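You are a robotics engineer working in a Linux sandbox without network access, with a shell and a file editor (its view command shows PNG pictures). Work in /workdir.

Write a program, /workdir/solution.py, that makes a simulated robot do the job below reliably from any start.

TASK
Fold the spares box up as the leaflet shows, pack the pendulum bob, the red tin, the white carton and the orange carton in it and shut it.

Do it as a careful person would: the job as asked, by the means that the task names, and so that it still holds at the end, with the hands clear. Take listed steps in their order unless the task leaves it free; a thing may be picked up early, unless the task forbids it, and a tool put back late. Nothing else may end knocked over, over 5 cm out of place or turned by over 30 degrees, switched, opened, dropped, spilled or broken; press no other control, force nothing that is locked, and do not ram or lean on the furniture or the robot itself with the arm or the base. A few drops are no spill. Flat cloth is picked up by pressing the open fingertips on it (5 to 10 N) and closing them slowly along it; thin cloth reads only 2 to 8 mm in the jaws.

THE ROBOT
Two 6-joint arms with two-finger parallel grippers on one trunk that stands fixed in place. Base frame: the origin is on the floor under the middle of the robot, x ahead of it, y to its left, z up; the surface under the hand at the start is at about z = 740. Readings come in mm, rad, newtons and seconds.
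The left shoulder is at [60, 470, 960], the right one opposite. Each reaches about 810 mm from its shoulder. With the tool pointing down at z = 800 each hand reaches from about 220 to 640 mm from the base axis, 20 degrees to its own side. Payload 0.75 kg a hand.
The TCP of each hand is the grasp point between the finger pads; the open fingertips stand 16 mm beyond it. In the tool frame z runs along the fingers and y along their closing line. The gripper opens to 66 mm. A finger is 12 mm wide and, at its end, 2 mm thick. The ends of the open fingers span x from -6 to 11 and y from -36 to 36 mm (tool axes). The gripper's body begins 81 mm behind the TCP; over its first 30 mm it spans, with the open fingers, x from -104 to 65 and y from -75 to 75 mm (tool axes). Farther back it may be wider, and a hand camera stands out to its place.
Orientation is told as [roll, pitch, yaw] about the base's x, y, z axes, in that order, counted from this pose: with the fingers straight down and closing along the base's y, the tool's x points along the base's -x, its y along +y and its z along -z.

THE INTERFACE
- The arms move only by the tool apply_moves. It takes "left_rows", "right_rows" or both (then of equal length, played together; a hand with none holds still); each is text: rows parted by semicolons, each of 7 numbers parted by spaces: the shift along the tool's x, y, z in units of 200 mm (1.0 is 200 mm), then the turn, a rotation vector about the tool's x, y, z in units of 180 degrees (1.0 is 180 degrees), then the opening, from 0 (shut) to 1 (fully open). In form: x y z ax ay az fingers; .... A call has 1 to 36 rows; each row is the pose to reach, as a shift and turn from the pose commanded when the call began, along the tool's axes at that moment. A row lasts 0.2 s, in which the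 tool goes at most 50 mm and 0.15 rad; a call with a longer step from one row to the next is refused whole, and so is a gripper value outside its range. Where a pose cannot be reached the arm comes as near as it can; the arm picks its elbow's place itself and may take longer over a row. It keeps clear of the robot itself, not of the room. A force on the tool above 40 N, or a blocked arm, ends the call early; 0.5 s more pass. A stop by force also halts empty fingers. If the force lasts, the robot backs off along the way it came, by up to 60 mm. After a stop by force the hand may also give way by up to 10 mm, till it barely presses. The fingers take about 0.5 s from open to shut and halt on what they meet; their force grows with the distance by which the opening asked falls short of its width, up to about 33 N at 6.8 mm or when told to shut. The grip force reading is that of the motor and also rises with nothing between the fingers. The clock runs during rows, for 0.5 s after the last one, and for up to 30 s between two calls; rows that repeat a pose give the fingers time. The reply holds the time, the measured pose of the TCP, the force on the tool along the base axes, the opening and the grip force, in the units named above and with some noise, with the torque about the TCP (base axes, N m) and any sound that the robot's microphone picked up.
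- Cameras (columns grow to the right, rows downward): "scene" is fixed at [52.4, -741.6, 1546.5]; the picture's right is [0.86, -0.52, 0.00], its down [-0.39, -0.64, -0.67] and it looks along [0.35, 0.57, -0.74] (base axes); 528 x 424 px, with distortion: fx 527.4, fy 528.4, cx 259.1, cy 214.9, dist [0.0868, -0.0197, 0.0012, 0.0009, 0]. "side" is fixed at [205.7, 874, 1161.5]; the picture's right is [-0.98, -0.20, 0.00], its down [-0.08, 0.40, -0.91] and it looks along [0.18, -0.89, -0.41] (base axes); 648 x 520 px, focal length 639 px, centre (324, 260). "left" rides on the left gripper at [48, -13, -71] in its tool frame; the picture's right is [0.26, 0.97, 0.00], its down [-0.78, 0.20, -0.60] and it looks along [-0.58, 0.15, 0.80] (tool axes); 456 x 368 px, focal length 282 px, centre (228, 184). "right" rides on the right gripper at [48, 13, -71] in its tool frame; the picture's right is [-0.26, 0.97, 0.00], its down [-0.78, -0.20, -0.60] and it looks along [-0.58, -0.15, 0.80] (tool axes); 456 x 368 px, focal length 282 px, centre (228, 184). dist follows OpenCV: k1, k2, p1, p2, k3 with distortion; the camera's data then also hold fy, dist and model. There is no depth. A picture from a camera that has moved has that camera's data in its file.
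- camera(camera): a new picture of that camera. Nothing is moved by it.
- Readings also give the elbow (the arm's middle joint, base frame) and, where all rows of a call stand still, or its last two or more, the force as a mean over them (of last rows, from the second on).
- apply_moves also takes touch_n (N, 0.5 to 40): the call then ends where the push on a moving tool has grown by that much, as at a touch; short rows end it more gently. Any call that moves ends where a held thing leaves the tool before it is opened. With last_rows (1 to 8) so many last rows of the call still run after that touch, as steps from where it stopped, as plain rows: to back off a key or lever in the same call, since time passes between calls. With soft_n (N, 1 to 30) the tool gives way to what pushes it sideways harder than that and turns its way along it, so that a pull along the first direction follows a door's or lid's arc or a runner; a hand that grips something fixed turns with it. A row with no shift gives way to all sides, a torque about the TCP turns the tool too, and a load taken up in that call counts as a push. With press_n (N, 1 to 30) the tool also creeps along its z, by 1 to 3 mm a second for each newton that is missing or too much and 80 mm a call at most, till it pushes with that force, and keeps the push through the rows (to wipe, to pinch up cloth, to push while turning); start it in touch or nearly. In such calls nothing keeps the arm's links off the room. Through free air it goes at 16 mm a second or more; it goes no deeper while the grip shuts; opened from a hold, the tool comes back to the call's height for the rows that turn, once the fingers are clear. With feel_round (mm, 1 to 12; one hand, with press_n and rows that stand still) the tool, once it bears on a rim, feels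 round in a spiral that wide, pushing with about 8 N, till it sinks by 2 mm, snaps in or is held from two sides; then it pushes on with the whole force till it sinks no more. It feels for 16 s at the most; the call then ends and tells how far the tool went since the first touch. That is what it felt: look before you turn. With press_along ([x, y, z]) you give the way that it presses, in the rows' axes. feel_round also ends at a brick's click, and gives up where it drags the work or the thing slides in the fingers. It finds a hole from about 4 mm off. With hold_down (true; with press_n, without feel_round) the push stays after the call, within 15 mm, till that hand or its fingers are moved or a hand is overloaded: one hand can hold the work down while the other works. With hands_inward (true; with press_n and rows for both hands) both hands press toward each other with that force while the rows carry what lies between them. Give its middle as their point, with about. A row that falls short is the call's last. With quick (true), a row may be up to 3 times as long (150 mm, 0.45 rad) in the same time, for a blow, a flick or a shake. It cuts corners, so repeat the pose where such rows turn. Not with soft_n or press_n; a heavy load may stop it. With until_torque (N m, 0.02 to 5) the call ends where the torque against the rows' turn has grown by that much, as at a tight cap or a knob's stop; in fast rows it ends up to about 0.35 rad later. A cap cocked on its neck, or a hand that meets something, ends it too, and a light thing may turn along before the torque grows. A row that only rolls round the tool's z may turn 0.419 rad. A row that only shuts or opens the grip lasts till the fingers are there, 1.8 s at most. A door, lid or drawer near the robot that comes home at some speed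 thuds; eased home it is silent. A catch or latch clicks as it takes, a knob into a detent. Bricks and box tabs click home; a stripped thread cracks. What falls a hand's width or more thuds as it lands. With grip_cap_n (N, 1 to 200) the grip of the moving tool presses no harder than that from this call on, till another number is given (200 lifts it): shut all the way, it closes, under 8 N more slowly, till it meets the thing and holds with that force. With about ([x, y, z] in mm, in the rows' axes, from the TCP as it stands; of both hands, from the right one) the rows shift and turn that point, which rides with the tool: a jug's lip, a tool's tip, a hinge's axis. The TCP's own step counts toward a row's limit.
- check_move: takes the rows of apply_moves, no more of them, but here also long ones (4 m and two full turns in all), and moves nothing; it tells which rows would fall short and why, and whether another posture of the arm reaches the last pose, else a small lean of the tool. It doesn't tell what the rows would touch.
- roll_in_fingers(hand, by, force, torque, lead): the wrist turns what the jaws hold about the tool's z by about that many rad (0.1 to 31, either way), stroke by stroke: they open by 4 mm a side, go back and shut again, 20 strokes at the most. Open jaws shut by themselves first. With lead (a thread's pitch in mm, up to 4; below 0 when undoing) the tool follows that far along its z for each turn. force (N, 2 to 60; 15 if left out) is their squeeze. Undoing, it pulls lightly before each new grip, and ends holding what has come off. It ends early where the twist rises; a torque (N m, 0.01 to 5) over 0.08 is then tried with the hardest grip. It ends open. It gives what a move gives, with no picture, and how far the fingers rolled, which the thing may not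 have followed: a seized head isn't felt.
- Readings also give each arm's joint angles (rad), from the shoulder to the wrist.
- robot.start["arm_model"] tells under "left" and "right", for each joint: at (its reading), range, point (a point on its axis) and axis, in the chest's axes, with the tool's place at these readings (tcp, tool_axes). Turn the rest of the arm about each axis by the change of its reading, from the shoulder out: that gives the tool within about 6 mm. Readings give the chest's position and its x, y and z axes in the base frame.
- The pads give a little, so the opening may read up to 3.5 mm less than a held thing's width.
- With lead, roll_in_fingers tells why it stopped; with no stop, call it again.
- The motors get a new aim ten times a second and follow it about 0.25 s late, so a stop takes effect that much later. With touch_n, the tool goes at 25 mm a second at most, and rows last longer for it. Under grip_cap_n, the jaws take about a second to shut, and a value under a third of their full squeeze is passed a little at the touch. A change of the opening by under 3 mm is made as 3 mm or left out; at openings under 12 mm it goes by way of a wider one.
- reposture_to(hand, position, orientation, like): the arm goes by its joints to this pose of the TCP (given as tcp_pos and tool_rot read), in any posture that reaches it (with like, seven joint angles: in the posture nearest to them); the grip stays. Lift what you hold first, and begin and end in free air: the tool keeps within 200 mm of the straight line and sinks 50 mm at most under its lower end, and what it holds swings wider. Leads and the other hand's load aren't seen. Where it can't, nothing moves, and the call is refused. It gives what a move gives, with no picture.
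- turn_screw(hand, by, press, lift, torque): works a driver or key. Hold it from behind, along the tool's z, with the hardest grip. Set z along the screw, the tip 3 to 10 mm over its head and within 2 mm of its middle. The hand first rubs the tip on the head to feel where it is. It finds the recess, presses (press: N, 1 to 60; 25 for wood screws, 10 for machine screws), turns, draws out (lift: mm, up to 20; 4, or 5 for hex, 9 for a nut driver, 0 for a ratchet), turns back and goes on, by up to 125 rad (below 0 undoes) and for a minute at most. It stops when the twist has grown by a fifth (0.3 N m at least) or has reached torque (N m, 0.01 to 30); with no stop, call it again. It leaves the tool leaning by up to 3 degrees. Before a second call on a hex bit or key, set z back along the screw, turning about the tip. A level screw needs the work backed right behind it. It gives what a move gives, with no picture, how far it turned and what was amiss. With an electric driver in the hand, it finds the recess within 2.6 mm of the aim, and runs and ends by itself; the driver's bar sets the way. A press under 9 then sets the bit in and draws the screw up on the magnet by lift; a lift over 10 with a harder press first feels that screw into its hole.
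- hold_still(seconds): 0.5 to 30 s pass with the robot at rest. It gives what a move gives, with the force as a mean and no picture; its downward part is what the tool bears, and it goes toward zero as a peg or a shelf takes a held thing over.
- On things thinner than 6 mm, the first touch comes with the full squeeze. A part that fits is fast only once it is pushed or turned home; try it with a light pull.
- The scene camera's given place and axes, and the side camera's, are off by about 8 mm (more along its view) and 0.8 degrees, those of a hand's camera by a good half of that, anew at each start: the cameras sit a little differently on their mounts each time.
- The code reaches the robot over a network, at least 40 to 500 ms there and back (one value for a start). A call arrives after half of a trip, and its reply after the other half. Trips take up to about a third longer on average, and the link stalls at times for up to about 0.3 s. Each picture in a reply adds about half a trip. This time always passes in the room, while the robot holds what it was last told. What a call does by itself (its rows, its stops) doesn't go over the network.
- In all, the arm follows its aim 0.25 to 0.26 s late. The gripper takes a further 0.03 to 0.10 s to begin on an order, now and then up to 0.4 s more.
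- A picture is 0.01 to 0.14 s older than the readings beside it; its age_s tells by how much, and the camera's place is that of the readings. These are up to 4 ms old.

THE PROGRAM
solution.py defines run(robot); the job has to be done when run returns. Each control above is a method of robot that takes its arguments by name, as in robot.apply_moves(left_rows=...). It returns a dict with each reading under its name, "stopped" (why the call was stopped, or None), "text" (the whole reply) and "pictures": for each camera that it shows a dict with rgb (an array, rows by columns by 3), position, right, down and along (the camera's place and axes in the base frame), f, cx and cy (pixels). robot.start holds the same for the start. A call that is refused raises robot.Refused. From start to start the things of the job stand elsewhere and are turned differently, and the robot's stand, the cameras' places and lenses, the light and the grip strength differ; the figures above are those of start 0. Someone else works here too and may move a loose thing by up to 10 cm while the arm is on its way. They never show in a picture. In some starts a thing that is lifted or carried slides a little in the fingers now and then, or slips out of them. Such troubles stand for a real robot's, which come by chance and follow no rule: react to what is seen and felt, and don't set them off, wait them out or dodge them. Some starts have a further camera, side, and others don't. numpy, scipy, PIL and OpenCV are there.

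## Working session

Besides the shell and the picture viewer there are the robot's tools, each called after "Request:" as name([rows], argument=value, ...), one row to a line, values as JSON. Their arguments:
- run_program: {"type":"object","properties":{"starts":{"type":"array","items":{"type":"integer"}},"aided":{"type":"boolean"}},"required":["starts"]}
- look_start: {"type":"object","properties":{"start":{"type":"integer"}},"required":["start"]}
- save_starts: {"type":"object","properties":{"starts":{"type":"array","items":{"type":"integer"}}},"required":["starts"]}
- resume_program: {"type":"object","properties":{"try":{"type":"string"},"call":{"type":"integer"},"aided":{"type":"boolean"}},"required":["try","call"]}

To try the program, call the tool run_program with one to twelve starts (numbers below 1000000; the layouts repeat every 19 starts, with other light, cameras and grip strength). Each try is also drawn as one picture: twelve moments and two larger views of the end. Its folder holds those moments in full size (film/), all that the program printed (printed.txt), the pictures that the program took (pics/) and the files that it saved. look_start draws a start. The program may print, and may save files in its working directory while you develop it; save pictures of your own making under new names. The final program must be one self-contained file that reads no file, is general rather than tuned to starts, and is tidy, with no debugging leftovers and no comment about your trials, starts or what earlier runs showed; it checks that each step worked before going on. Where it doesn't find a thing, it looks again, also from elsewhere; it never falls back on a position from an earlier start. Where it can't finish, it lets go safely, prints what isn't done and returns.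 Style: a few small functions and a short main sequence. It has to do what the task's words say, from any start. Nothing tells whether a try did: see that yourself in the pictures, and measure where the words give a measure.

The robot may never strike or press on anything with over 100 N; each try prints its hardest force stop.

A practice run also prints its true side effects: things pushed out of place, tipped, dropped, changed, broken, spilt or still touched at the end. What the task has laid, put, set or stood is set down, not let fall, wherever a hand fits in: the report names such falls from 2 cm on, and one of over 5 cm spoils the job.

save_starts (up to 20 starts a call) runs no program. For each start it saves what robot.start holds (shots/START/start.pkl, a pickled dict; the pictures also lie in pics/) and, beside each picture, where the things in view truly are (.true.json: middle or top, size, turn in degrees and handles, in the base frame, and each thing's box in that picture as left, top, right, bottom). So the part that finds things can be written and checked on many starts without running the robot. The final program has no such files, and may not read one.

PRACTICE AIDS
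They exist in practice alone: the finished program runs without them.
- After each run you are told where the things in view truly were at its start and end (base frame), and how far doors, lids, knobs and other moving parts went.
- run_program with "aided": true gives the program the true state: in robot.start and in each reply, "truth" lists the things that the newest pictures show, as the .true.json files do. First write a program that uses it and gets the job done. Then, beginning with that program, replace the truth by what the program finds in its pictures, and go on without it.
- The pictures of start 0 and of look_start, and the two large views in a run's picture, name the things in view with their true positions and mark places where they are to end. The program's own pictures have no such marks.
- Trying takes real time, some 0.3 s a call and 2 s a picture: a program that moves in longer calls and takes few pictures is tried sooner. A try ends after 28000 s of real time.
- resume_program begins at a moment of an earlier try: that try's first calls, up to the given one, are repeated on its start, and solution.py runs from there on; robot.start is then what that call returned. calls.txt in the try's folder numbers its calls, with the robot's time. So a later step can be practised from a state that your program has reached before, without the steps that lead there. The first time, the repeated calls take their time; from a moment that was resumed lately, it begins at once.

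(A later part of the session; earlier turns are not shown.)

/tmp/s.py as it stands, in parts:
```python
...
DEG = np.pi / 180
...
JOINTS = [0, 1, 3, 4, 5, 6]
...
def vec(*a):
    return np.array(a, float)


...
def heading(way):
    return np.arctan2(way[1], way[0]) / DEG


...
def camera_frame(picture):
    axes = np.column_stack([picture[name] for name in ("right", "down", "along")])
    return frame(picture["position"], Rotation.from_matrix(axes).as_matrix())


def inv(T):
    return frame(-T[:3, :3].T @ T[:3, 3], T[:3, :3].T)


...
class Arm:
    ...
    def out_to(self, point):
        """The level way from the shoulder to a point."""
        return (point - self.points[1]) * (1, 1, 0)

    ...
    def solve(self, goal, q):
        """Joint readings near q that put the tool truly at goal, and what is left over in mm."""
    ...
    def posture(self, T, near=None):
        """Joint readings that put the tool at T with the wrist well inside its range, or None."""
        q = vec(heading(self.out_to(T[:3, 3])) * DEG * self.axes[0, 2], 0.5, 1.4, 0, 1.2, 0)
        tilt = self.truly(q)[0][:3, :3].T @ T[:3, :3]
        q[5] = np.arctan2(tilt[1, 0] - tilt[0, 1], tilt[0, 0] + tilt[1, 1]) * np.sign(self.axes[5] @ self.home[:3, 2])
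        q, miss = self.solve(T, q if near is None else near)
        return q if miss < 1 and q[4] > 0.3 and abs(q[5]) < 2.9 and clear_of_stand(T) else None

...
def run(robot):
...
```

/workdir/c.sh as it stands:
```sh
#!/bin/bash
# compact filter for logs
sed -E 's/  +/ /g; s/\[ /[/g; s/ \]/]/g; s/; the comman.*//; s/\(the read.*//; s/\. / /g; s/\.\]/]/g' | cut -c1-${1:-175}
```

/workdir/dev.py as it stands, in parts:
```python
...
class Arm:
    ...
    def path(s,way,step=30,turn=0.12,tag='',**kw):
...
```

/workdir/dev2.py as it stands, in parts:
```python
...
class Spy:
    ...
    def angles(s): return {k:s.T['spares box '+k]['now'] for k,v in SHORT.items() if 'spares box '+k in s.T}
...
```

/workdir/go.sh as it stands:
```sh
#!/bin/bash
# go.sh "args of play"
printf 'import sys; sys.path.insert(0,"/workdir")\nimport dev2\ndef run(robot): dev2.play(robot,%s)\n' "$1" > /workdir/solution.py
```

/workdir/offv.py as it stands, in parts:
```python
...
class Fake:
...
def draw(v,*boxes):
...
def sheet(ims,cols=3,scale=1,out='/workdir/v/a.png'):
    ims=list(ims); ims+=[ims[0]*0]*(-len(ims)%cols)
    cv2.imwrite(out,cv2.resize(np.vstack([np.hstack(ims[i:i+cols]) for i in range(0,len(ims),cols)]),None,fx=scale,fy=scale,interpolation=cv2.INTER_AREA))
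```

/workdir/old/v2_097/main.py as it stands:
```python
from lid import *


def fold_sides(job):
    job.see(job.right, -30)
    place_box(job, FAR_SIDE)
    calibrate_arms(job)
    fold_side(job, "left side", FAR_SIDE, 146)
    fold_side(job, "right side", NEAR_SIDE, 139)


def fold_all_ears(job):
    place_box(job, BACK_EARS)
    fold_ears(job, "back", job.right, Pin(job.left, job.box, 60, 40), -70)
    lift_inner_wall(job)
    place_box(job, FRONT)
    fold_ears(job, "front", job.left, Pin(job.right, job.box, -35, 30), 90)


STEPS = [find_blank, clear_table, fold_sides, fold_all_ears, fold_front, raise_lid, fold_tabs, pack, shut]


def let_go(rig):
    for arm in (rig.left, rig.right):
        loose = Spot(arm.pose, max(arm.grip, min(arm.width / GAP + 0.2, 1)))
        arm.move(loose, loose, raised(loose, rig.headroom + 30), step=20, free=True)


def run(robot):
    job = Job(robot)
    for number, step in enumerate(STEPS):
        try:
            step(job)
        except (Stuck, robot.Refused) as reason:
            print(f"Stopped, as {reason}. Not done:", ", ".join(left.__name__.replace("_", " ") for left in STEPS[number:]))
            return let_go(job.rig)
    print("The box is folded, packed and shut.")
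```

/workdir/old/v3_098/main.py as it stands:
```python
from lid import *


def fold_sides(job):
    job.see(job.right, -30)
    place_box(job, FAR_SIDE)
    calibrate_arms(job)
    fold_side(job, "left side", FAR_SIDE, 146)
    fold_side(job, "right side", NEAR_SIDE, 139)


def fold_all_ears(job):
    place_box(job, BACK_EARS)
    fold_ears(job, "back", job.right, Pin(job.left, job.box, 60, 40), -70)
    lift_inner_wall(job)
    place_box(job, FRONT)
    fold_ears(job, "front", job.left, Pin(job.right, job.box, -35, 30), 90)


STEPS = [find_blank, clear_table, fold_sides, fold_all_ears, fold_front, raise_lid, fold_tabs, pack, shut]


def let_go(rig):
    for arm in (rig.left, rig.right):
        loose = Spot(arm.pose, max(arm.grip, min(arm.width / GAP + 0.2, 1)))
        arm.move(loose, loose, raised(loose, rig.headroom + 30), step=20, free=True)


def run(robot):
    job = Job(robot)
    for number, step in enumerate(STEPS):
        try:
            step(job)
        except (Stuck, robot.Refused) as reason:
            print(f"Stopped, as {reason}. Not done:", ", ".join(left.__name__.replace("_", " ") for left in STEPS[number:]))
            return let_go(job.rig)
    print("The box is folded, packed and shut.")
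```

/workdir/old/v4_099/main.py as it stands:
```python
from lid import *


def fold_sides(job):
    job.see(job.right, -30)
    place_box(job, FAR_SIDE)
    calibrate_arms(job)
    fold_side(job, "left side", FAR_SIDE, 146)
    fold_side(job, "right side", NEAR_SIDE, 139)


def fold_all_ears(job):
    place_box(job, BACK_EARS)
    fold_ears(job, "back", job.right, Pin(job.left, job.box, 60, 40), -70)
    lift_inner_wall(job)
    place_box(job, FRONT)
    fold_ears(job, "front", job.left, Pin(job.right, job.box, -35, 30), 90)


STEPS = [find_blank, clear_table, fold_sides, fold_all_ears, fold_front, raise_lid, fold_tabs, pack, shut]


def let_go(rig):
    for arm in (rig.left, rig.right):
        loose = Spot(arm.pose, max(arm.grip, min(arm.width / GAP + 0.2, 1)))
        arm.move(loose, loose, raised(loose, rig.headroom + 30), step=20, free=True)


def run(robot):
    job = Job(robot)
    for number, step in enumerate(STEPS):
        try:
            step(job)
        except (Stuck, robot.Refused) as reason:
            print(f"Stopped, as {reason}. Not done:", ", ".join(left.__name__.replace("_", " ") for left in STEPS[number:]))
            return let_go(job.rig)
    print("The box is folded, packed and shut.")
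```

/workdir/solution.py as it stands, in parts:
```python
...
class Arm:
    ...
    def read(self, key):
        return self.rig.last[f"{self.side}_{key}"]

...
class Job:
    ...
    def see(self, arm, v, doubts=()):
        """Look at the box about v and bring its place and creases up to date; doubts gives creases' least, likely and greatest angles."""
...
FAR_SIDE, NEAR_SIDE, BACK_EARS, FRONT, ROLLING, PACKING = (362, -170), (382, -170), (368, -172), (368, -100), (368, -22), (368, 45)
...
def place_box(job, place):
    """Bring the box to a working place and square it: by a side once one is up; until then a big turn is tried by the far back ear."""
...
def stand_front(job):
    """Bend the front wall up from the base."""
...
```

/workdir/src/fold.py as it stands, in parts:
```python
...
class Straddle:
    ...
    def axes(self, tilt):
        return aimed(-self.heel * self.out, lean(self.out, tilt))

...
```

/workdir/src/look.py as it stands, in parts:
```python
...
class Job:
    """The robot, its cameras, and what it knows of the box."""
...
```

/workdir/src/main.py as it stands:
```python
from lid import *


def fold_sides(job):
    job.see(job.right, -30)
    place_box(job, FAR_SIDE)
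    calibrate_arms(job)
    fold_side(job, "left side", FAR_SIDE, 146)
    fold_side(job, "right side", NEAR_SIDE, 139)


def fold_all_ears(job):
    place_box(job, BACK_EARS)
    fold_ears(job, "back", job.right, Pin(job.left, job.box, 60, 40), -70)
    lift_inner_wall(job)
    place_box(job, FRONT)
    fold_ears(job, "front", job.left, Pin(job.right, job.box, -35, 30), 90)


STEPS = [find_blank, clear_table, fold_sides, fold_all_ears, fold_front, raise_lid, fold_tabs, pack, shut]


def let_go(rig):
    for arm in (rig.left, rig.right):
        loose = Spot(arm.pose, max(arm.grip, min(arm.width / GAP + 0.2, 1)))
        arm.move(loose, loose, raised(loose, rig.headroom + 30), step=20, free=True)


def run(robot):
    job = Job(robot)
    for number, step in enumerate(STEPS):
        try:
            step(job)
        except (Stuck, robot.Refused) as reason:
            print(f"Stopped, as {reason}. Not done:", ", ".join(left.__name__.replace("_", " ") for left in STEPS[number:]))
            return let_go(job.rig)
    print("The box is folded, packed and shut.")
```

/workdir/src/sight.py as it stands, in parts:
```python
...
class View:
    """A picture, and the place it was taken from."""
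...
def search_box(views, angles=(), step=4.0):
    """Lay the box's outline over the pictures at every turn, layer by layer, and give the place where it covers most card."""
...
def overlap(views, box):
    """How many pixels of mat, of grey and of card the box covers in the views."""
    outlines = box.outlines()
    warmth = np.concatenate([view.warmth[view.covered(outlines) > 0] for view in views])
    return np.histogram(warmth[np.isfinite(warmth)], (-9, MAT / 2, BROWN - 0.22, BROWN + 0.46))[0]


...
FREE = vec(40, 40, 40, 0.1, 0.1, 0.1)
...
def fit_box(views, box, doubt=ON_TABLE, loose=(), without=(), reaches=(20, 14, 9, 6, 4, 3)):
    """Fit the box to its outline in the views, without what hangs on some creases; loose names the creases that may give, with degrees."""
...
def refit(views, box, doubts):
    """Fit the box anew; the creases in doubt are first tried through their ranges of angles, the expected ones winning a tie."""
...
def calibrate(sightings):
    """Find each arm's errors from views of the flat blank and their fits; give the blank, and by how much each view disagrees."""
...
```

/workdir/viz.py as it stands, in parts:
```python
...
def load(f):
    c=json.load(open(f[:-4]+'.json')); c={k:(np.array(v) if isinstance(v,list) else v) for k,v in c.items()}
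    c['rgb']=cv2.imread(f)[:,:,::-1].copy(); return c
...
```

View /workdir/v/a.png

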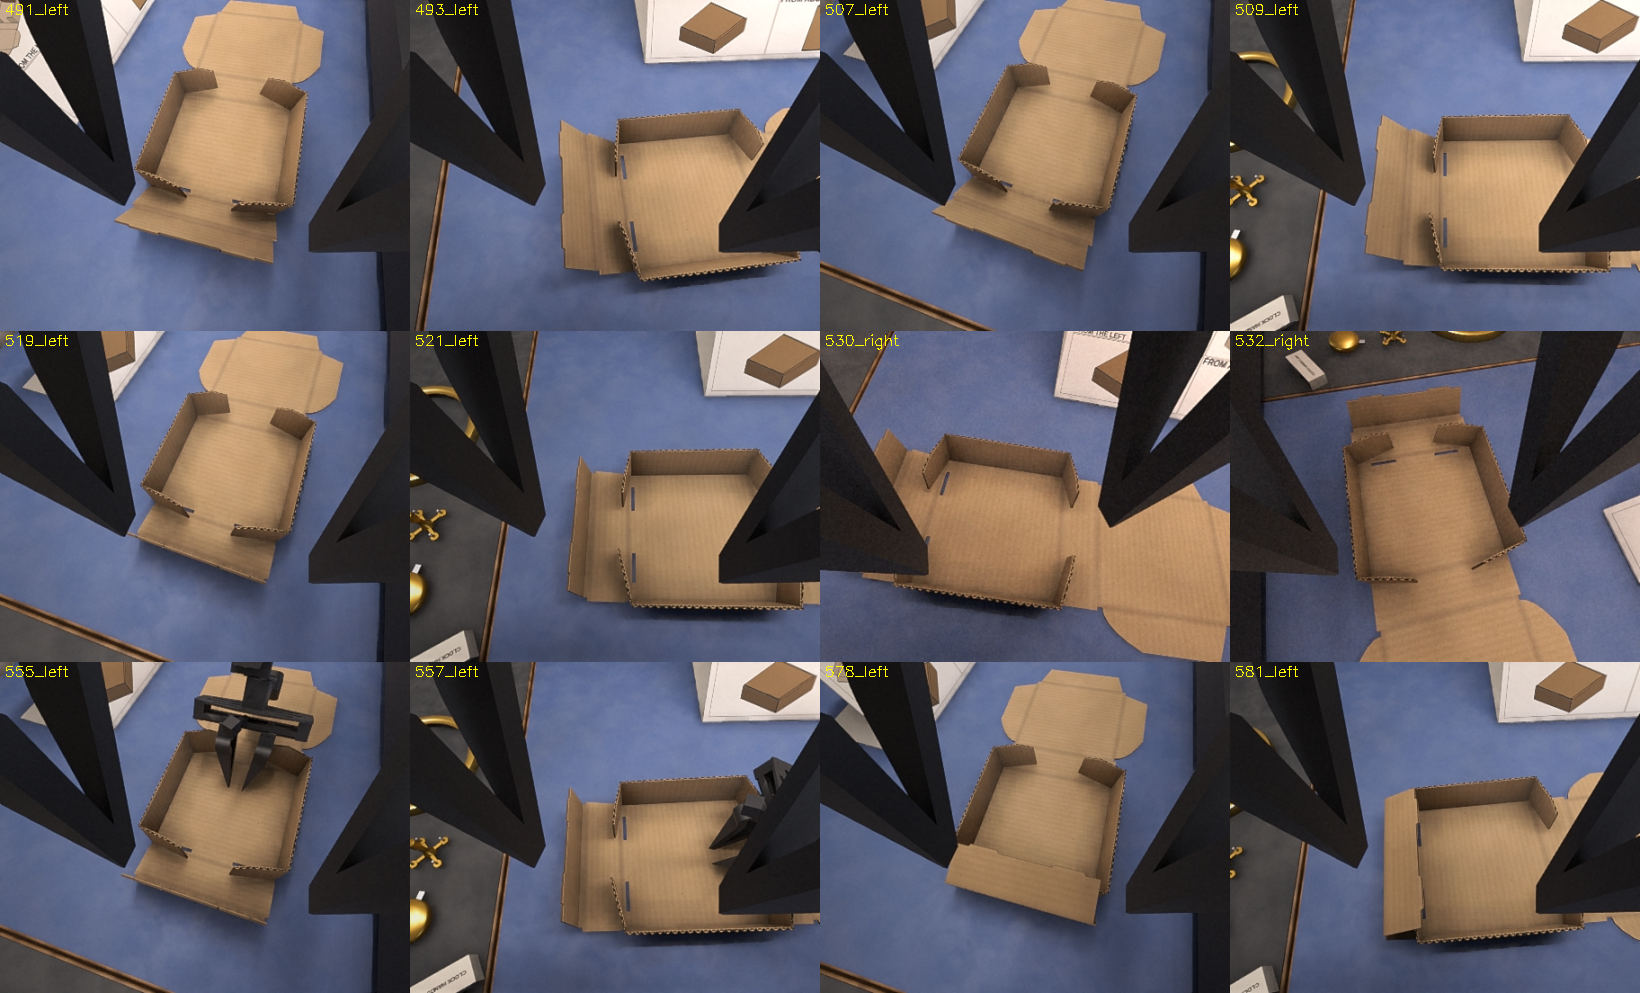

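```bash
cd /workdir && for s in 44 46 47 48 51 52 53 55 58 59 68 73; do echo "### $s"; sed -n '/== fold_all_ears done/,/== fold_front done/p' runs/099_start$s/log.txt | grep -E "squeeze|wiped|release|home|again|click|flat|clamp|bent" | head -9 | ./c.sh 170 | sed 's/box \S* \S* \S* |//'; done
```

```text
### 44
571 squeeze [-1.5 88.5 5.4] [-1.6 78.3 5.4] [9 -13 -2] g 8.6 16.2  F=90 T=71 I=109 RS=89 LS=89 RF=90 LF=90
573 wiped [-1.6 88.5 4.6] [-1.7 78.3 4.7] [10 -14 -1] g 8.6 15.9  F=90 T=72 I=109 RS=89 LS=89 RF=90 LF=90
575 release [-1.1 98.1 10.2] [-1 57.9 10.4] [-9 11 3] g 38.6 0.0  F=90 T=80 I=99 RS=89 LS=89 RF=90 LF=90
!! 576 heard: click, click
585 home [18.8 80.4 52.9] [-21.4 80.3 53.2] [0 1 22] g 38.6 0.0  F=90 T=88 I=91 RS=89 LS=89 RF=90 LF=90
### 46
578 squeeze [2.8 87.7 6.1] [2.6 77.5 6.2] [7 -12 -8] g 8.6 12.4  F=90 T=72 I=108 RS=89 LS=89 RF=90 LF=90
580 wiped [2.8 88.8 5.6] [2.7 78.6 5.6] [6 -8 -8] g 8.6 13.1  F=90 T=74 I=106 RS=89 LS=89 RF=90 LF=90
582 release [1.7 95.6 10.1] [1.8 55.8 10.1] [-8 12 3] g 38.2 0.1  F=90 T=80 I=99 RS=89 LS=89 RF=90 LF=90
!! 583 heard: click, click
592 home [16.8 79.2 53.5] [-23.2 79.4 53.8] [-5 8 26] g 38.4 0.1  F=90 T=88 I=91 RS=89 LS=89 RF=90 LF=91
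### 47
505 squeeze [0.6 87.4 9.9] [0.6 77.6 10] [9 -11 -3] g 8.2 27.9  F=90 T=72 I=108 RS=88 LS=88 RF=90 LF=90
507 wiped [1.5 87.9 10.2] [1.5 78.1 10.3] [9 -13 -2] g 8.2 28.3  F=90 T=73 I=107 RS=88 LS=88 RF=90 LF=90
!! 508 heard: click, click
509 release [0.8 98.9 10.8] [1.1 59.1 10.9] [-9 10 4] g 38.2 0.1  F=90 T=80 I=99 RS=89 LS=89 RF=90 LF=90
519 home [21.8 82.3 50.4] [-19.2 81.9 50.4] [4 -4 23] g 39.4 0.0  F=91 T=89 I=90 RS=89 LS=89 RF=91 LF=91
### 48
586 squeeze [-0.6 87.9 6] [-0.6 77.9 6.1] [11 -16 -8] g 8.4 25.1  F=90 T=71 I=109 RS=88 LS=89 RF=90 LF=90
588 wiped [-0.2 87.7 6.3] [-0.2 77.7 6.5] [7 -12 -8] g 8.4 24.5  F=90 T=72 I=109 RS=88 LS=89 RF=90 LF=90
!! 589 heard: click, click
590 release [-0.8 99.9 11.2] [-0.6 59.9 11.3] [-9 11 3] g 38.4 0.1  F=90 T=80 I=99 RS=89 LS=89 RF=90 LF=90
616 squeeze [-1.8 88.7 5.4] [-1.9 78.7 5.4] [11 -16 -5] g 8.4 22.5  F=90 T=84 I=97 RS=89 LS=89 RF=90 LF=90
618 wiped [-1.9 88.5 5.6] [-2 78.5 5.7] [7 -11 -5] g 8.4 22.6  F=90 T=84 I=97 RS=89 LS=89 RF=90 LF=90
620 release [-0.7 97.2 13.1] [-0.9 57.2 13.2] [-9 11 3] g 38.4 0.0  F=89 T=84 I=96 RS=89 LS=89 RF=90 LF=90
645 squeeze [-0.2 88.4 5.6] [-0.4 77.9 5.6] [8 -12 -2] g 8.9 7.1  F=90 T=86 I=95 RS=89 LS=89 RF=90 LF=90
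647 wiped [-0.5 88.7 5.1] [-0.6 78.2 5.1] [5 -9 -3] g 8.9 7.4  F=90 T=86 I=95 RS=89 LS=89 RF=90 LF=90
### 51
548 squeeze [0.1 87.3 6.7] [0 77.6 6.8] [11 -15 0] g 8.1 26.9  F=90 T=73 I=107 RS=88 LS=88 RF=90 LF=90
550 wiped [-0.6 87.8 6.6] [-0.7 78.1 6.7] [4 -6 -2] g 8.1 26.8  F=90 T=73 I=107 RS=88 LS=88 RF=90 LF=90
!! 551 heard: click, click
552 release [-1.1 99.6 9.3] [-0.9 59.7 9.4] [-7 9 3] g 38.3 0.1  F=90 T=80 I=99 RS=89 LS=89 RF=90 LF=90
562 home [18.4 80.5 53.8] [-22.1 80.6 53.5] [5 -4 25] g 38.9 0.0  F=90 T=90 I=90 RS=89 LS=89 RF=91 LF=91
### 52
521 squeeze [-2.5 88.1 5.3] [-2.6 78 5.4] [11 -16 -9] g 8.5 21.8  F=90 T=74 I=106 RS=89 LS=89 RF=90 LF=90
523 wiped [-2.2 88.4 5.8] [-2.3 78.3 5.9] [1 -3 -1] g 8.5 22.4  F=90 T=74 I=106 RS=89 LS=89 RF=90 LF=90
525 release [-0.8 99.3 9.9] [-0.7 59.3 9.9] [-9 10 2] g 38.4 0.0  F=90 T=80 I=99 RS=89 LS=89 RF=90 LF=90
!! 526 heard: click, click
535 home [21.6 81 53.2] [-19.3 81 53.2] [6 -6 24] g 39.3 0.1  F=90 T=89 I=90 RS=89 LS=89 RF=91 LF=91
### 53
519 squeeze [0.2 86.8 10.4] [0.1 76.8 10.5] [4 -9 -2] g 8.4 25.5  F=90 T=72 I=108 RS=89 LS=88 RF=90 LF=90
521 wiped [-0.1 87.4 10.2] [-0.2 77.4 10.3] [3 -7 -3] g 8.4 26.0  F=90 T=72 I=108 RS=89 LS=88 RF=90 LF=90
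!! 522 heard: click, click
523 release [-0.5 97.8 10.5] [-0.3 57.8 10.5] [-8 10 4] g 38.4 0.1  F=90 T=80 I=98 RS=89 LS=89 RF=90 LF=90
533 home [20.4 81.7 52.3] [-20.3 82 52.4] [-3 5 14] g 39.1 0.0  F=90 T=87 I=93 RS=89 LS=89 RF=90 LF=90
### 55
601 squeeze [2 87.3 11.5] [1.9 77.3 11.7] [2 -5 -2] g 8.4 28.6  F=90 T=72 I=108 RS=88 LS=88 RF=90 LF=90
603 wiped [1.5 87.5 11.7] [1.4 77.5 11.9] [2 -3 -3] g 8.4 28.5  F=90 T=73 I=108 RS=88 LS=88 RF=90 LF=90
605 release [1.3 99.4 10.7] [1.5 59.7 10.7] [-8 10 3] g 38.1 0.0  F=90 T=76 I=103 RS=88 LS=88 RF=90 LF=90
!! 623 heard: click, click
630 squeeze [-0.3 87.1 4.1] [-0.3 77.1 4.1] [10 -17 -4] g 8.4 18.5  F=90 T=81 I=100 RS=89 LS=89 RF=90 LF=90
632 wiped [-0.8 87 4.4] [-0.8 77 4.4] [6 -8 -3] g 8.4 18.5  F=90 T=81 I=100 RS=89 LS=89 RF=90 LF=90
634 release [0.4 97.7 11.6] [0.4 58 11.5] [-8 10 2] g 38.1 0.0  F=90 T=80 I=99 RS=89 LS=89 RF=90 LF=90
658 squeeze [-0.3 88.4 2.5] [-0.3 78 2.6] [9 -13 -5] g 8.8 14.2  F=90 T=82 I=99 RS=89 LS=89 RF=90 LF=90
660 wiped [-1.4 88.6 2.2] [-1.4 78.2 2.2] [7 -8 -3] g 8.8 13.8  F=90 T=82 I=99 RS=89 LS=89 RF=90 LF=90
### 58
511 squeeze [2.2 86.7 13.2] [2.1 76.9 13.4] [10 -14 -3] g 8.2 30.3  F=90 T=72 I=108 RS=88 LS=88 RF=90 LF=90
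513 wiped [1.9 87 13] [1.7 77.2 13.2] [13 -19 -4] g 8.2 29.9  F=90 T=73 I=108 RS=88 LS=88 RF=90 LF=90
515 release [1.7 100.8 12.8] [1.5 61 12.7] [-7 11 2] g 38.2 0.0  F=90 T=80 I=99 RS=89 LS=89 RF=90 LF=90
!! 516 heard: click, click
525 home [20 81.8 52.3] [-20.9 81.8 52.3] [0 0 18] g 39.3 0.1  F=90 T=86 I=94 RS=89 LS=89 RF=90 LF=90
### 59
602 squeeze [3 85.2 10.5] [2.9 75.4 10.7] [11 -15 -4] g 8.2 28.8  F=90 T=72 I=109 RS=88 LS=89 RF=90 LF=90
604 wiped [3.1 85.7 11.1] [3 75.9 11.2] [8 -10 -4] g 8.2 28.8  F=90 T=72 I=108 RS=88 LS=89 RF=90 LF=90
606 release [2.2 97.9 11.8] [2.2 58 11.9] [-9 12 3] g 38.3 0.1  F=90 T=80 I=99 RS=89 LS=89 RF=90 LF=90
616 home [20.3 82.1 53] [-20.8 82.2 53] [1 0 22] g 39.5 0.0  F=90 T=90 I=89 RS=89 LS=89 RF=90 LF=90
621 again [1.4 87.2 14.6] [1.5 77.4 14.7] [3 -4 15] g 8.2 32.6  F=90 T=90 I=90 RS=89 LS=89 RF=90 LF=90
626 home [20.7 83.7 52.6] [-20.5 83.5 52.7] [-10 10 24] g 39.6 0.1  F=90 T=90 I=89 RS=89 LS=89 RF=90 LF=90
631 again [-0.1 86.7 14.9] [-0.1 76.9 15] [1 -1 13] g 8.2 32.9  F=90 T=91 I=90 RS=89 LS=89 RF=90 LF=90
636 home [22.3 84.3 53.1] [-19.3 84.2 53.2] [-2 3 23] g 40.0 0.0  F=90 T=90 I=89 RS=89 LS=89 RF=90 LF=90
641 again [1.2 86.4 15.9] [1.2 76.6 15.9] [2 -2 16] g 8.2 33.0  F=90 T=91 I=90 RS=89 LS=89 RF=90 LF=90
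### 68
561 squeeze [-0.6 88.8 4.8] [-0.6 78.8 4.8] [12 -16 -8] g 8.4 27.6  F=90 T=74 I=106 RS=89 LS=89 RF=90 LF=90
563 wiped [-1.2 88.8 5.2] [-1.2 78.8 5.3] [6 -9 -9] g 8.4 27.2  F=90 T=74 I=106 RS=89 LS=89 RF=90 LF=90
!! 564 heard: click, click
565 release [-1.6 98.4 9.3] [-1.5 58.4 9.3] [-7 9 3] g 38.4 0.1  F=90 T=81 I=98 RS=89 LS=89 RF=90 LF=90
575 home [21.4 83.1 52.3] [-19.5 83.2 52.3] [-8 9 20] g 39.3 0.0  F=90 T=90 I=90 RS=89 LS=89 RF=90 LF=90
### 73
479 squeeze [-1.9 87 7.1] [-1.9 77 7.3] [4 -8 -1] g 8.4 19.3  F=90 T=73 I=107 RS=89 LS=89 RF=90 LF=90
481 wiped [-2.3 87.5 7.1] [-2.4 77.5 7.3] [9 -14 -1] g 8.4 19.9  F=90 T=74 I=106 RS=89 LS=89 RF=90 LF=90
!! 482 heard: click, click
483 release [0.5 99.8 10.2] [0.6 60.2 10.4] [-8 11 3] g 38.0 0.0  F=90 T=81 I=98 RS=89 LS=89 RF=90 LF=90
493 home [23.3 81.6 55.2] [-17.7 81.7 55.1] [-4 6 21] g 39.4 0.3  F=90 T=89 I=90 RS=89 LS=89 RF=90 LF=90
```

```bash
cd /workdir && grep -lE "  (flat|clamp) " runs/09[6-9]*/log.txt | xargs; for f in $(grep -lE "  (flat|clamp) " runs/09[7-9]*/log.txt | head -14); do echo $f; grep -E -B2 -A3 "  flat " $f | ./c.sh 150 | sed 's/ RS=.*//'; done
```

```text
runs/096_start19/log.txt runs/096_start22/log.txt runs/096_start23/log.txt runs/096_start24/log.txt runs/096_start25/log.txt runs/097_start20/log.txt runs/097_start21/log.txt runs/097_start22/log.txt runs/097_start29/log.txt runs/097_start30/log.txt runs/097_start35/log.txt runs/097_start37/log.txt runs/098_start42/log.txt runs/098_start44/log.txt runs/098_start45/log.txt runs/098_start50/log.txt runs/098_start51/log.txt runs/098_start52/log.txt runs/098_start53/log.txt runs/098_start56/log.txt
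runs/097_start20/log.txt
440 see [-1.6 -2 0] n389 m0.2% box 367 -28 -2 | F=39(+5) I=14(-9)
443 narrow [-1.1 126.5 31.8] [-1 118.5 36.4] [-7 8 5] g 7.6 0.0 box 366 -32 -2 | F=40 I=14
445 flat [-0.7 138.6 -0.5] [-0.7 127.4 6] [-4 2 13] g 11.4 0.0 box 369 -36 -2 | F=5 T=14 I=28
447 clamp [-0.6 136.3 -0.1] [-0.6 130.5 3.2] [7 -6 2] g 5.0 24.9 box 369 -33 -2 | F=1 T=24 I=32
449 bent [-2.4 136 4.8] [-2.4 132.2 2.3] [-13 18 14] g 3.0 20.4 box 368 -29 -1 | T=104 I=22
456 see [-1.3 -0 -0.5] n559 m0.0% box 368 -36 -1 | F=12 T=62(+7) I=14(-6)
runs/097_start21/log.txt
473 see [-2 -0.6 -0] n404 m0.2% box 369 -29 -1 | F=39(+5) I=14(-9)
476 narrow [2.1 123.6 31.8] [2.1 115.6 36.4] [-6 6 4] g 7.6 0.0 box 369 -33 -1 | F=40 I=14
478 flat [-0.3 138.8 0.3] [-0.3 130.4 5.2] [-9 8 20] g 8.1 4.3 box 370 -33 -1 | F=4 T=15 I=34
480 clamp [-0.7 138.7 0.2] [-0.7 130.3 5] [1 1 10] g 8.1 4.1 box 370 -33 -1 | F=4 T=15 I=34
482 bent [0.5 133.8 6.3] [0.5 129.8 3.7] [-9 12 16] g 3.1 24.4 box 370 -32 -1 | T=104 I=23
489 see [-1.8 0.3 0.3] n462 m0.0% box 370 -36 -1 | F=13(+4) T=63(-24) I=14(+22)
runs/097_start22/log.txt
447 see [-0.4 0.2 0] n312 m0.3% box 372 -32 -1 | F=39(+4) I=13(-8)
450 narrow [0.7 124.3 31.1] [0.7 115.9 35.9] [-9 7 4] g 8.1 0.2 box 372 -35 -1 | F=40 I=13
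452 flat [-0.2 136.7 1.4] [-0.3 128.5 6.2] [-3 4 18] g 7.9 1.4 box 373 -36 -1 | F=3 T=26 I=23
454 clamp [-0.8 135.4 1.2] [-0.8 130.5 4] [0 -2 4] g 4.0 32.9 box 373 -36 -1 | T=35 I=24
456 bent [-1 134.4 6.2] [-1 130.2 3.6] [-12 17 17] g 3.3 33.4 box 373 -35 -1 | T=97 I=28
463 see [0.7 0.8 0.3] n532 m0.1% box 373 -40 -1 | F=13 T=63(+6) I=10(-5)
runs/097_start29/log.txt
481 see [-0.4 -1.7 0.2] n262 m0.0% box 371 -27 -2 | F=39(+7) I=14(-4)
484 narrow [3.3 123.7 33.9] [3.2 115 38.9] [-6 5 5] g 8.4 0.3 box 372 -32 -2 | F=40 I=14
486 flat [2.2 138.4 2.2] [2.2 129.9 7] [-5 5 18] g 8.1 4.8 box 371 -33 -2 | F=4 T=15 I=34
488 clamp [2.2 139.5 1.6] [2.2 131.1 6.5] [2 0 11] g 8.1 4.0 box 371 -33 -2 | F=4 T=15 I=34
490 bent [1.4 134.2 6.2] [1.4 130.3 3.8] [-10 12 16] g 3.0 22.7 box 372 -32 -2 | T=102 I=24
497 see [-1.1 -1.2 0.3] n258 m0.0% box 371 -36 -2 | F=13(+17) T=62(-22) I=14(-14)
--
511 see [-0.8 -0.8 0] n235 m0.0% box 371 -20 -2 | F=15(+15) T=62(-22) I=14(-14)
514 narrow [1.8 131.8 19] [1.7 124.1 23.4] [-3 4 5] g 7.3 0.2 box 371 -32 -2 | F=11 T=46 I=12
516 flat [-1.3 137.5 1.8] [-1.4 129.8 6.3] [-5 5 20] g 7.3 0.1 box 371 -27 -2 | T=47 I=12
518 clamp [-0.7 134.9 3.5] [-0.7 131.4 5.5] [-1 -2 11] g 2.4 29.4 box 371 -25 -2 | T=52 I=12
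520 bent [-1.1 133.7 5.5] [-1.1 130.3 3.4] [-10 11 18] g 2.4 29.0 box 371 -25 -2 | T=109 I=17
527 see [-1.3 -1.3 0.2] n260 m0.0% box 371 -27 -2 | F=13(+25) T=65(-37) I=13(-13)
531 see [-1.2 -1.7 0.3] n261 m0.0% box 371 -27 -2 | F=13(+25) T=65(-37) I=13(-13)
534 narrow [2 127.1 27.6] [1.9 119.4 32.1] [-6 5 5] g 7.3 1.0 box 370 -44 -2 | F=11 T=52 I=10
536 flat [0.9 134.6 2.3] [0.8 125.9 7.4] [-6 3 15] g 8.4 3.7 box 370 -43 -2 | T=31 I=16
538 clamp [0.9 134.6 2.3] [0.8 125.9 7.4] [7 -6 7] g 8.4 3.7 box 370 -43 -2 | T=31 I=16
540 bent [-0.2 126.5 9.9] [-0.2 123.6 8.1] [-7 7 16] g 1.9 28.6 box 370 -39 -2 | T=94 I=27
547 see [-1.4 -1.3 -0.4] n270 m0.0% box 370 -40 -1 | F=12(+17) T=58(-18) I=16(-16)
--
561 see [-0.5 -1.7 0.2] n234 m0.0% box 369 -20 -2 | F=14(+15) T=58(-18) I=16(-16)
564 narrow [0 131.6 23.4] [0 124.1 27.8] [-9 6 4] g 7.0 0.5 box 369 -31 -2 | F=13 T=48 I=10
566 flat [-4.3 139.3 1.6] [-4.3 131.3 6.2] [-9 8 19] g 7.6 1.0 box 368 -27 -2 | T=48 I=12
568 clamp [-4.3 136.3 2.9] [-4.3 132.8 4.9] [-2 0 8] g 2.4 28.6 box 369 -25 -2 | T=53 I=11
570 bent [-3.9 134 5.8] [-3.9 130.7 3.7] [-11 14 15] g 2.4 29.3 box 369 -25 -2 | T=112 I=13
577 see [-1.8 -1.1 0.4] n263 m0.0% box 370 -29 -2 | F=12(+25) T=66(-38) I=12(-12)
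581 see [-1.9 -0.9 0.3] n264 m0.0% box 370 -29 -2 | F=12(+25) T=66(-38) I=12(-12)
584 narrow [2.3 127.8 27] [2.3 119.9 31.6] [-7 6 4] g 7.6 0.5 box 369 -49 -2 | F=10 T=48 I=12
586 flat [0.2 132.5 2.2] [0.1 123.8 7.2] [-1 -1 13] g 8.4 3.4 box 369 -47 -2 | T=28 I=19
588 clamp [0.2 132.5 2.2] [0.1 123.8 7.2] [8 -9 5] g 8.4 3.3 box 369 -46 -2 | T=28 I=19
590 bent [0.1 124.8 10.3] [0 121.4 8.2] [-6 5 17] g 2.4 12.7 box 369 -43 -2 | T=91 I=28
597 see [-1.5 -0.5 0.3] n260 m0.0% box 369 -42 -2 | F=13(+16) T=56(-16) I=16(-16)
--
611 see [-1.2 -1 0.2] n235 m0.0% box 368 -23 -2 | F=15(+14) T=56(-16) I=16(-16)
614 narrow [0.2 128.7 23.1] [0.2 121 27.6] [-8 5 5] g 7.3 0.0 box 367 -38 -2 | F=12 T=46 I=12
616 flat [-1.1 134.2 1.8] [-1.2 126.8 6.1] [-5 3 16] g 7.0 0.9 box 367 -35 -2 | T=39 I=16
618 clamp [-1.9 131.3 4.2] [-1.9 127.8 6.2] [0 -3 5] g 2.4 28.6 box 367 -33 -2 | T=45 I=17
620 bent [-1.9 128.9 6.9] [-1.9 125.5 4.8] [-9 11 14] g 2.4 29.2 box 367 -32 -2 | T=108 I=16
627 see [-1.7 -0.9 0.3] n259 m0.0% box 368 -34 -2 | F=12(+18) T=63(-23) I=15(-15)
--
641 see [-1.2 -0.6 0.1] n195 m0.0% box 368 -19 -2 | F=14(+16) T=62(-22) I=15(-15)
644 narrow [-0.1 130.7 21.6] [-0.1 123.3 25.9] [-7 5 5] g 7.0 0.2 box 368 -30 -2 | F=11 T=50 I=10
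646 flat [-1.7 136.3 1.7] [-1.8 128.6 6.1] [-3 4 19] g 7.3 1.7 box 368 -27 -2 | T=49 I=12
648 clamp [-1.2 134.3 3] [-1.2 130.9 5] [-5 1 10] g 2.4 29.4 box 368 -25 -2 | T=53 I=11
650 bent [-1.8 132.9 6] [-1.8 129.6 3.8] [-10 12 16] g 2.4 29.0 box 369 -24 -2 | T=110 I=17
657 see [-2 -1.3 0.2] n261 m0.0% box 369 -27 -2 | F=12(+18) T=64(-24) I=13(-13)
661 see [-1.1 -1.2 0.2] n258 m0.0% box 369 -27 -2 | F=12(+18) T=64(-24) I=13(-13)
664 narrow [0 129.9 21] [-0 122 25.6] [-4 4 5] g 7.6 0.1 box 369 -41 -2 | F=11 T=47 I=12
666 flat [-2.4 136.3 2.1] [-2.5 127.9 7] [-6 7 23] g 8.1 1.2 box 369 -37 -2 | T=48 I=12
668 clamp [-2.1 133.6 3.1] [-2.1 130.1 5.2] [-5 0 12] g 2.4 29.2 box 369 -34 -2 | T=53 I=11
670 bent [-2.7 131.6 5.8] [-2.7 128.3 3.7] [-9 12 18] g 2.4 29.3 box 369 -34 -2 | T=109 I=17
677 see [-1.4 -1.3 0.3] n268 m0.0% box 369 -36 -2 | F=12(+21) T=64(-36) I=12(-12)
runs/097_start30/log.txt
469 see [-0 -0.3 -0.6] n341 m0.1% box 362 -21 -2 | F=38(+3) I=14(-5)
472 narrow [1.8 126.3 28] [1.8 118.6 32.5] [-9 7 3] g 7.3 0.2 box 362 -22 -2 | F=39 I=14
474 flat [1 139.8 1.2] [1.1 130.5 6.6] [-11 8 19] g 9.2 5.8 box 362 -22 -2 | F=4 T=18 I=31
476 clamp [1.1 137.4 1.8] [1.1 133.5 4] [-1 0 6] g 2.9 30.2 box 361 -21 -2 | T=48 I=17
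478 bent [0.8 136.1 5.5] [0.8 132.6 3.2] [-12 15 16] g 2.6 29.9 box 362 -21 -2 | T=108 I=18
485 see [-0.2 0.9 -0.6] n431 m0.0% box 361 -26 -2 | F=12(+6) T=64(-29) I=10(+26)
runs/097_start35/log.txt
424 see [0.1 -0.1 -0] n323 m0.2% box 369 -22 -1 | F=40(+3) I=12(-5)
427 narrow [0.9 126.8 30.4] [0.9 119.1 34.8] [-8 6 3] g 7.2 0.1 box 370 -22 -1 | F=40 I=12
429 flat [0.7 139.9 2.2] [0.8 130.7 7.5] [-9 9 23] g 9.0 5.9 box 370 -23 -1 | F=4 T=20 I=29
431 clamp [1.4 137.8 2.6] [1.4 134.5 4.5] [3 -2 9] g 2.2 32.8 box 370 -23 -2 | T=53 I=12
433 bent [1.7 137.3 6.7] [1.7 133.6 4.4] [-11 15 18] g 2.8 32.8 box 370 -23 -2 | T=105 I=22
440 see [-0.2 0.8 -0.2] n500 m0.0% box 369 -29 -1 | F=13 T=64(+3) I=9
runs/097_start37/log.txt
508 see [0.1 -1 0] n304 m0.2% box 368 -21 -2 | F=40 I=13
511 narrow [2.1 127.3 30.4] [2.1 118.9 35.2] [-8 6 5] g 8.1 0.0 box 368 -22 -2 | F=40 I=13
513 flat [2.9 139.6 1.1] [2.9 131.4 5.8] [-3 4 12] g 7.8 0.0 box 369 -24 -2 | F=3 T=28 I=22
515 clamp [3.2 137.9 1.3] [3.2 134 3.5] [8 -6 2] g 2.9 33.4 box 369 -23 -2 | T=44 I=19
517 bent [0.5 137.9 5.3] [0.6 134.3 3] [-10 15 14] g 2.6 33.1 box 368 -21 -1 | T=108 I=18
524 see [0 -0.2 -0.4] n382 m0.0% box 369 -26 -1 | F=13(+6) T=66(-26) I=10(+23)
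runs/098_start42/log.txt
453 see [-1.3 -0.3 0.3] n382 m0.1% box 363 -25 -2 | F=39(+4) I=14(-6)
456 narrow [2.1 124.9 32.4] [2.1 117.1 36.9] [-5 5 4] g 7.4 0.3 box 363 -29 -2 | F=40 I=14
458 flat [0.6 140 0.5] [0.6 131.2 5.6] [-8 7 19] g 8.6 4.1 box 364 -29 -2 | F=4 T=15 I=33
460 clamp [0.6 139.9 1.3] [0.6 131.3 6.3] [1 -1 5] g 8.4 3.6 box 364 -29 -2 | F=4 T=15 I=33
462 bent [-0.5 135 6.2] [-0.5 131 3.7] [-10 13 16] g 3.1 21.2 box 364 -28 -2 | T=102 I=24
469 see [0.4 1.4 0.4] n555 m0.0% box 363 -33 -2 | F=13(-4) T=62(+8) I=11(-4)
runs/098_start44/log.txt
501 see [-2.6 -0 0.4] n339 m0.4% box 366 -24 -2 | F=38(+4) I=14(-8)
504 narrow [-0.3 126.2 29.9] [-0.3 117.6 35] [-7 6 5] g 8.4 0.4 box 366 -27 -2 | F=39 I=14
506 flat [0.1 138.4 -0] [0.1 130.1 4.8] [-3 4 15] g 8.0 3.2 box 366 -28 -2 | F=3 T=15 I=34
508 clamp [-0 138.2 0.5] [-0 132.8 3.6] [1 -2 4] g 4.6 28.8 box 366 -26 -2 | T=27 I=32
510 bent [-0.8 134.9 5.2] [-0.8 131.1 2.8] [-9 13 14] g 2.9 23.4 box 366 -25 -2 | T=106 I=21
517 see [-1.2 0.2 0.5] n490 m0.0% box 365 -31 -2 | F=13(-3) T=63(+6) I=13
runs/098_start45/log.txt
462 see [-0.5 1.3 -0.6] n338 m0.2% box 371 -24 -1 | F=38(+4) I=14(-6)
465 narrow [4.4 123 33.9] [4.4 114.7 38.8] [-7 5 4] g 8.1 0.4 box 370 -30 -2 | F=40 I=14
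467 flat [3 138 1.1] [3 130 5.7] [-5 5 12] g 7.6 4.4 box 370 -30 -2 | F=2 T=15 I=34
469 clamp [2.8 138.2 1] [2.7 130.2 5.6] [3 -3 3] g 7.6 3.6 box 370 -30 -2 | F=2 T=15 I=34
471 bent [1.7 133.6 7.7] [1.7 129.7 5.2] [-10 12 13] g 3.1 26.9 box 370 -28 -1 | T=91 I=34
478 see [-0.5 1.8 -0.1] n508 m0.1% box 370 -32 -1 | F=13(-3) T=56(+12) I=20(-9)
runs/098_start50/log.txt
482 see [-0.9 -0 0.1] n327 m0.1% box 370 -31 -2 | F=40 I=14(-3)
485 narrow [1 124 29.1] [1 115.7 33.8] [-6 7 4] g 7.9 0.3 box 370 -35 -2 | F=41 I=14
487 flat [-1 137 -0.3] [-1 128.5 4.7] [-5 6 18] g 8.2 3.4 box 369 -35 -2 | F=4 T=26 I=23
489 clamp [-0.4 134.6 1.2] [-0.4 131.2 3.1] [-1 0 6] g 2.3 33.5 box 369 -35 -2 | T=53 I=12
491 bent [-0.6 134 5] [-0.6 130.5 2.8] [-10 14 16] g 2.6 32.9 box 370 -35 -2 | T=106 I=20
498 see [-0.4 1.2 -0.1] n493 m0.1% box 369 -39 -2 | F=13 T=64(+3) I=10(-3)
runs/098_start51/log.txt
511 see [-1.9 0.5 0.6] n380 m0.2% box 373 -21 -1 | F=40(+5) I=15(-10)
514 narrow [-0.1 122 33.3] [-0.1 113.6 38.1] [-8 7 3] g 8.1 0.0 box 373 -26 -1 | F=41 I=15
516 flat [-1.5 137.3 0.5] [-1.6 128.9 5.3] [-5 5 17] g 8.1 3.2 box 374 -26 -1 | F=3 T=14 I=34
518 clamp [-1.7 136.2 1.4] [-1.8 130.8 4.5] [2 -4 5] g 4.6 29.4 box 374 -25 -1 | F=2 T=24 I=33
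520 bent [-1.2 132.9 6.6] [-1.2 129.1 4.2] [-9 12 14] g 2.9 23.4 box 374 -24 0 | T=104 I=23
527 see [-1.4 0.3 -0.3] n566 m0.0% box 374 -28 0 | F=13(-4) T=62(+9) I=14(-4)
runs/098_start52/log.txt
452 see [-1 -2 -0.3] n339 m0.1% box 375 -30 -1 | F=39 I=12
455 narrow [1.7 124.7 31.1] [1.6 117.4 35.4] [-8 7 3] g 6.9 0.6 box 376 -33 -1 | F=41 I=12
457 flat [1.3 136.3 -0.2] [1.2 127.4 5] [-2 3 12] g 8.7 3.5 box 376 -34 -2 | F=4 T=19 I=30
459 clamp [0.8 135.8 0.1] [0.8 131.4 2.6] [-1 0 2] g 3.5 22.3 box 375 -33 -2 | F=1 T=43 I=18
461 bent [2.2 133.8 5.6] [2.2 129.9 3] [-13 18 13] g 3.0 22.3 box 375 -34 -2 | T=102 I=23
468 see [-0.8 -1 0.2] n543 m0.0% box 375 -40 -2 | F=13(-3) T=63(+7) I=12(-3)
runs/098_start53/log.txt
536 see [0.8 0.3 -0.5] n343 m0.2% box 370 -28 -2 | F=37 I=21
539 narrow [2.5 127.6 28] [2.5 120.4 32.2] [-7 5 5] g 6.8 0.0 box 371 -29 -2 | F=37 I=21
541 flat [2.1 138.8 0.5] [2.1 129.8 5.7] [-2 4 15] g 8.7 5.2 box 371 -30 -2 | F=4 T=12 I=38
543 clamp [1.9 137.6 0.5] [1.9 132.5 3.3] [0 -1 4] g 4.2 29.4 box 371 -30 -2 | T=30 I=32
545 bent [0.8 135.6 5.7] [0.8 131.7 3.2] [-11 15 15] g 3.0 29.0 box 370 -29 -2 | T=103 I=27
552 see [0.4 1 -0.5] n502 m0.0% box 370 -33 -2 | F=13 T=61(+7) I=16(-4)
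```

Request:
save_starts(starts=[197,199])

```text
shots/197: start.pkl, pics/000_scene.true.json, pics/000_right.true.json, pics/000_left.true.json, pics/000_side.true.json
shots/199: start.pkl, pics/000_scene.true.json, pics/000_right.true.json, pics/000_left.true.json, pics/000_side.true.json
```

```bash
cd /workdir && cat runs/100_start197/pics/521_left.json; ls runs/100_start197/pics/*.png | sed 's/.*\///; s/.png//; s/_left/l/; s/_right/r/' | head -140 | xargs
```

```text
{"position": [273.5, 58.8, 1081.2], "right": [0.0706, 0.9974, -0.0129], "down": [0.926, -0.0607, 0.3726], "along": [0.3708, -0.0382, -0.9279], "f": 282.0, "cx": 228.0, "cy": 184.0, "age_s": 0.105}000l 000r 000_scene 000_side 001_scene 002r 005r 008r 010r 013r 015r 017r 020r 022r 025r 027r 031l 034l 036l 038l 041l 043l 045l 048l 051l 053l 056l 058l 062r 065r 067r 070r 074l 077l 087l 090l 092l 095l 098r 101r 103r 105r 109l 111l 121l 123l 126l 128l 132r 134r 136r 138r 142l 144l 153l 156l 158l 160l 164r 166r 168r 170r 173r 175r 182r 184r 191r 193r 195r 197r 199r 201r 204r 206r 208r 210r 214l 216l 218l 220l 222l 224l 226l 228l 233r 235r 253r 255r 273r 275r 287r 289r 297r 299r 304r 306r 324r 326r 344r 346r 357r 359r 366r 369r 374r 376r 383r 386r 393r 395r 413r 415r 432r 435r 442r 444r 448l 450l 458l 460l 468l 470l 477l 479l 491l 493l 501r 503r 507l 509l 519l 521l 530r 532r 536l 538l 545l 547l 555l 557l
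```

```bash
cd /workdir && cat > solo.py <<'E'
# rebuild views of a self-contained run from its pics
from offv import *
import json
class Solo:
    def __init__(s,run):
        s.dir='/workdir/runs/'+run; n=run.split('start')[1]
        s.job=Job(Fake(pickle.load(open(f'/workdir/shots/{n}/start.pkl','rb'))))
        s.files={int(os.path.basename(f)[:3]):f for f in sorted(glob.glob(s.dir+'/pics/*_[lr]*.png')) if not os.path.basename(f).startswith('000')}
    def view(s,n):
        f=s.files[n]; side='left' if 'left' in f else 'right'; a=getattr(s.job.rig,side)
        p={k:(np.array(v) if isinstance(v,list) else v) for k,v in json.load(open(f[:-3]+'json')).items()}; p['rgb']=cv2.imread(f)[...,::-1].copy()
        e=a.errors; a.errors=np.zeros(17); T=camera_frame(p)@inv(a.mount)
        q=vec(heading(a.out_to(T[:3,3]))*DEG*a.axes[0,2],0.5,1.4,0,1.2,0); q=a.posture(T) if a.posture(T) is not None else a.solve(T,q)[0]; a.errors=e
        Q=np.zeros(7); Q[JOINTS]=q; s.job.rig.last={**s.job.rig.last,side+'_joint angles':Q,side+'_grip_width':66}
        v=View(p,s.job.gains[side],a); v.n=n; return v
    def cal(s,a,b):
        vs=[s.view(n) for n in s.files if a<=n<=b]
        S=[(v,fit_box([v],search_box([v]),FREE)) for v in vs]; S=[x for x in S if sum(x[1].matched.values())>60]
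        while True:
            box,m=calibrate(S)
            if m.max()<2: return box
            del S[m.argmax()]
E
cat > t28.py <<'E'
from solo import *
r=Solo('100_start197'); print(r.cal(195,228).T[:3,3])
A={'left side':84,'right side':84,'left front ear':78,'right front ear':78,'left back ear':78,'right back ear':78}
ims=[]
for ns,st in (((507,509),(40,0,14)),((519,521),(13,64,13)),((536,538),(13,64,13))):
    vs=[r.view(n) for n in ns]
    for st,d in ((st,{"front wall": (0,45), "wall top": (st[1],st[1]), "inner wall": (0,40)}),((13,10,55),{"front wall": (0,24), "wall top": (10,10), "inner wall": (30,80)})):
        b=search_box(vs,{**A,**dict(zip(d,st))}); f=refit(vs,b,d); print(ns,f.box.T[:2,3],{k:round(f.box.angles[k]) for k in d},overlap(vs,f.box),{k:f.matched[k] for k in d})
        if ns[0]>510: ims+=[draw(v,f.box) for v in vs]
sheet(ims,4,0.9)
E
python3 t28.py
```

```text
[ 360.2 -172.   740. ]
(507, 509) [373.8 -24.4] {'front wall': 43, 'wall top': -8, 'inner wall': 18} [   96  1283 72888] {'front wall': 16, 'wall top': 2, 'inner wall': 67}
(507, 509) [373.7 -24.3] {'front wall': 35, 'wall top': -1, 'inner wall': 25} [   55  1246 72748] {'front wall': 6, 'wall top': 4, 'inner wall': 63}
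(519, 521) [374.2 -32.6] {'front wall': 3, 'wall top': 52, 'inner wall': 26} [   24  1007 66307] {'front wall': 2, 'wall top': 44, 'inner wall': 152}
(519, 521) [374.2 -33.9] {'front wall': 9, 'wall top': 10, 'inner wall': 62} [    3  1071 66429] {'front wall': 2, 'wall top': 44, 'inner wall': 154}
(536, 538) [372.  -22.7] {'front wall': 6, 'wall top': 60, 'inner wall': 12} [   17  7030 63421] {'front wall': 3, 'wall top': 2, 'inner wall': 103}
(536, 538) [372.8 -21.4] {'front wall': 8, 'wall top': 8, 'inner wall': 67} [   17  6983 63309] {'front wall': 1, 'wall top': 44, 'inner wall': 143}
```

```bash
cd /workdir
ls runs/099_start68/state_*; grep "==" runs/099_start68/log.txt | cut -c1-50; cat > exp.py <<'E'
from main import *
import os
def variant(L):
    f='/workdir/counter'; k=int(open(f).read()); open(f,'w').write(str(k+1)); return L[k%len(L)]
def before_crease(job):
    stand_front(job)
    place_box(job, ROLLING)
    job.see(job.left, 90)
before_crease.show='F T I'
E
./go.sh "resume=('099_start68',$(ls runs/099_start68/state_* | sed 's/.*_//; s/.pkl//' | sort -n | sed -n 4p)),steps=['find_blank']*4+['before_crease']"; cat solution.py
```

```text
runs/099_start68/state_234.pkl
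runs/099_start68/state_402.pkl
runs/099_start68/state_41.pkl
runs/099_start68/state_492.pkl
runs/099_start68/state_576.pkl
runs/099_start68/state_613.pkl
runs/099_start68/state_672.pkl
runs/099_start68/state_843.pkl
runs/099_start68/state_927.pkl
== find_blank done at call 41, 62 s, real 95 s cpu
== clear_table done at call 234, 501 s, real 381 s
== fold_sides done at call 402, 854 s, real 637 s 
== fold_all_ears done at call 492, 1062 s, real 78
== fold_front done at call 576, 1273 s, real 921 s
== raise_lid done at call 613, 1341 s, real 967 s 
== fold_tabs done at call 672, 1566 s, real 1145 s
== pack done at call 843, 1911 s, real 1338 s cpu 
== shut done at call 927, 2148 s, real 1510 s cpu 
import sys; sys.path.insert(0,"/workdir")
import dev2
def run(robot): dev2.play(robot,resume=('099_start68',492),steps=['find_blank']*4+['before_crease'])
```

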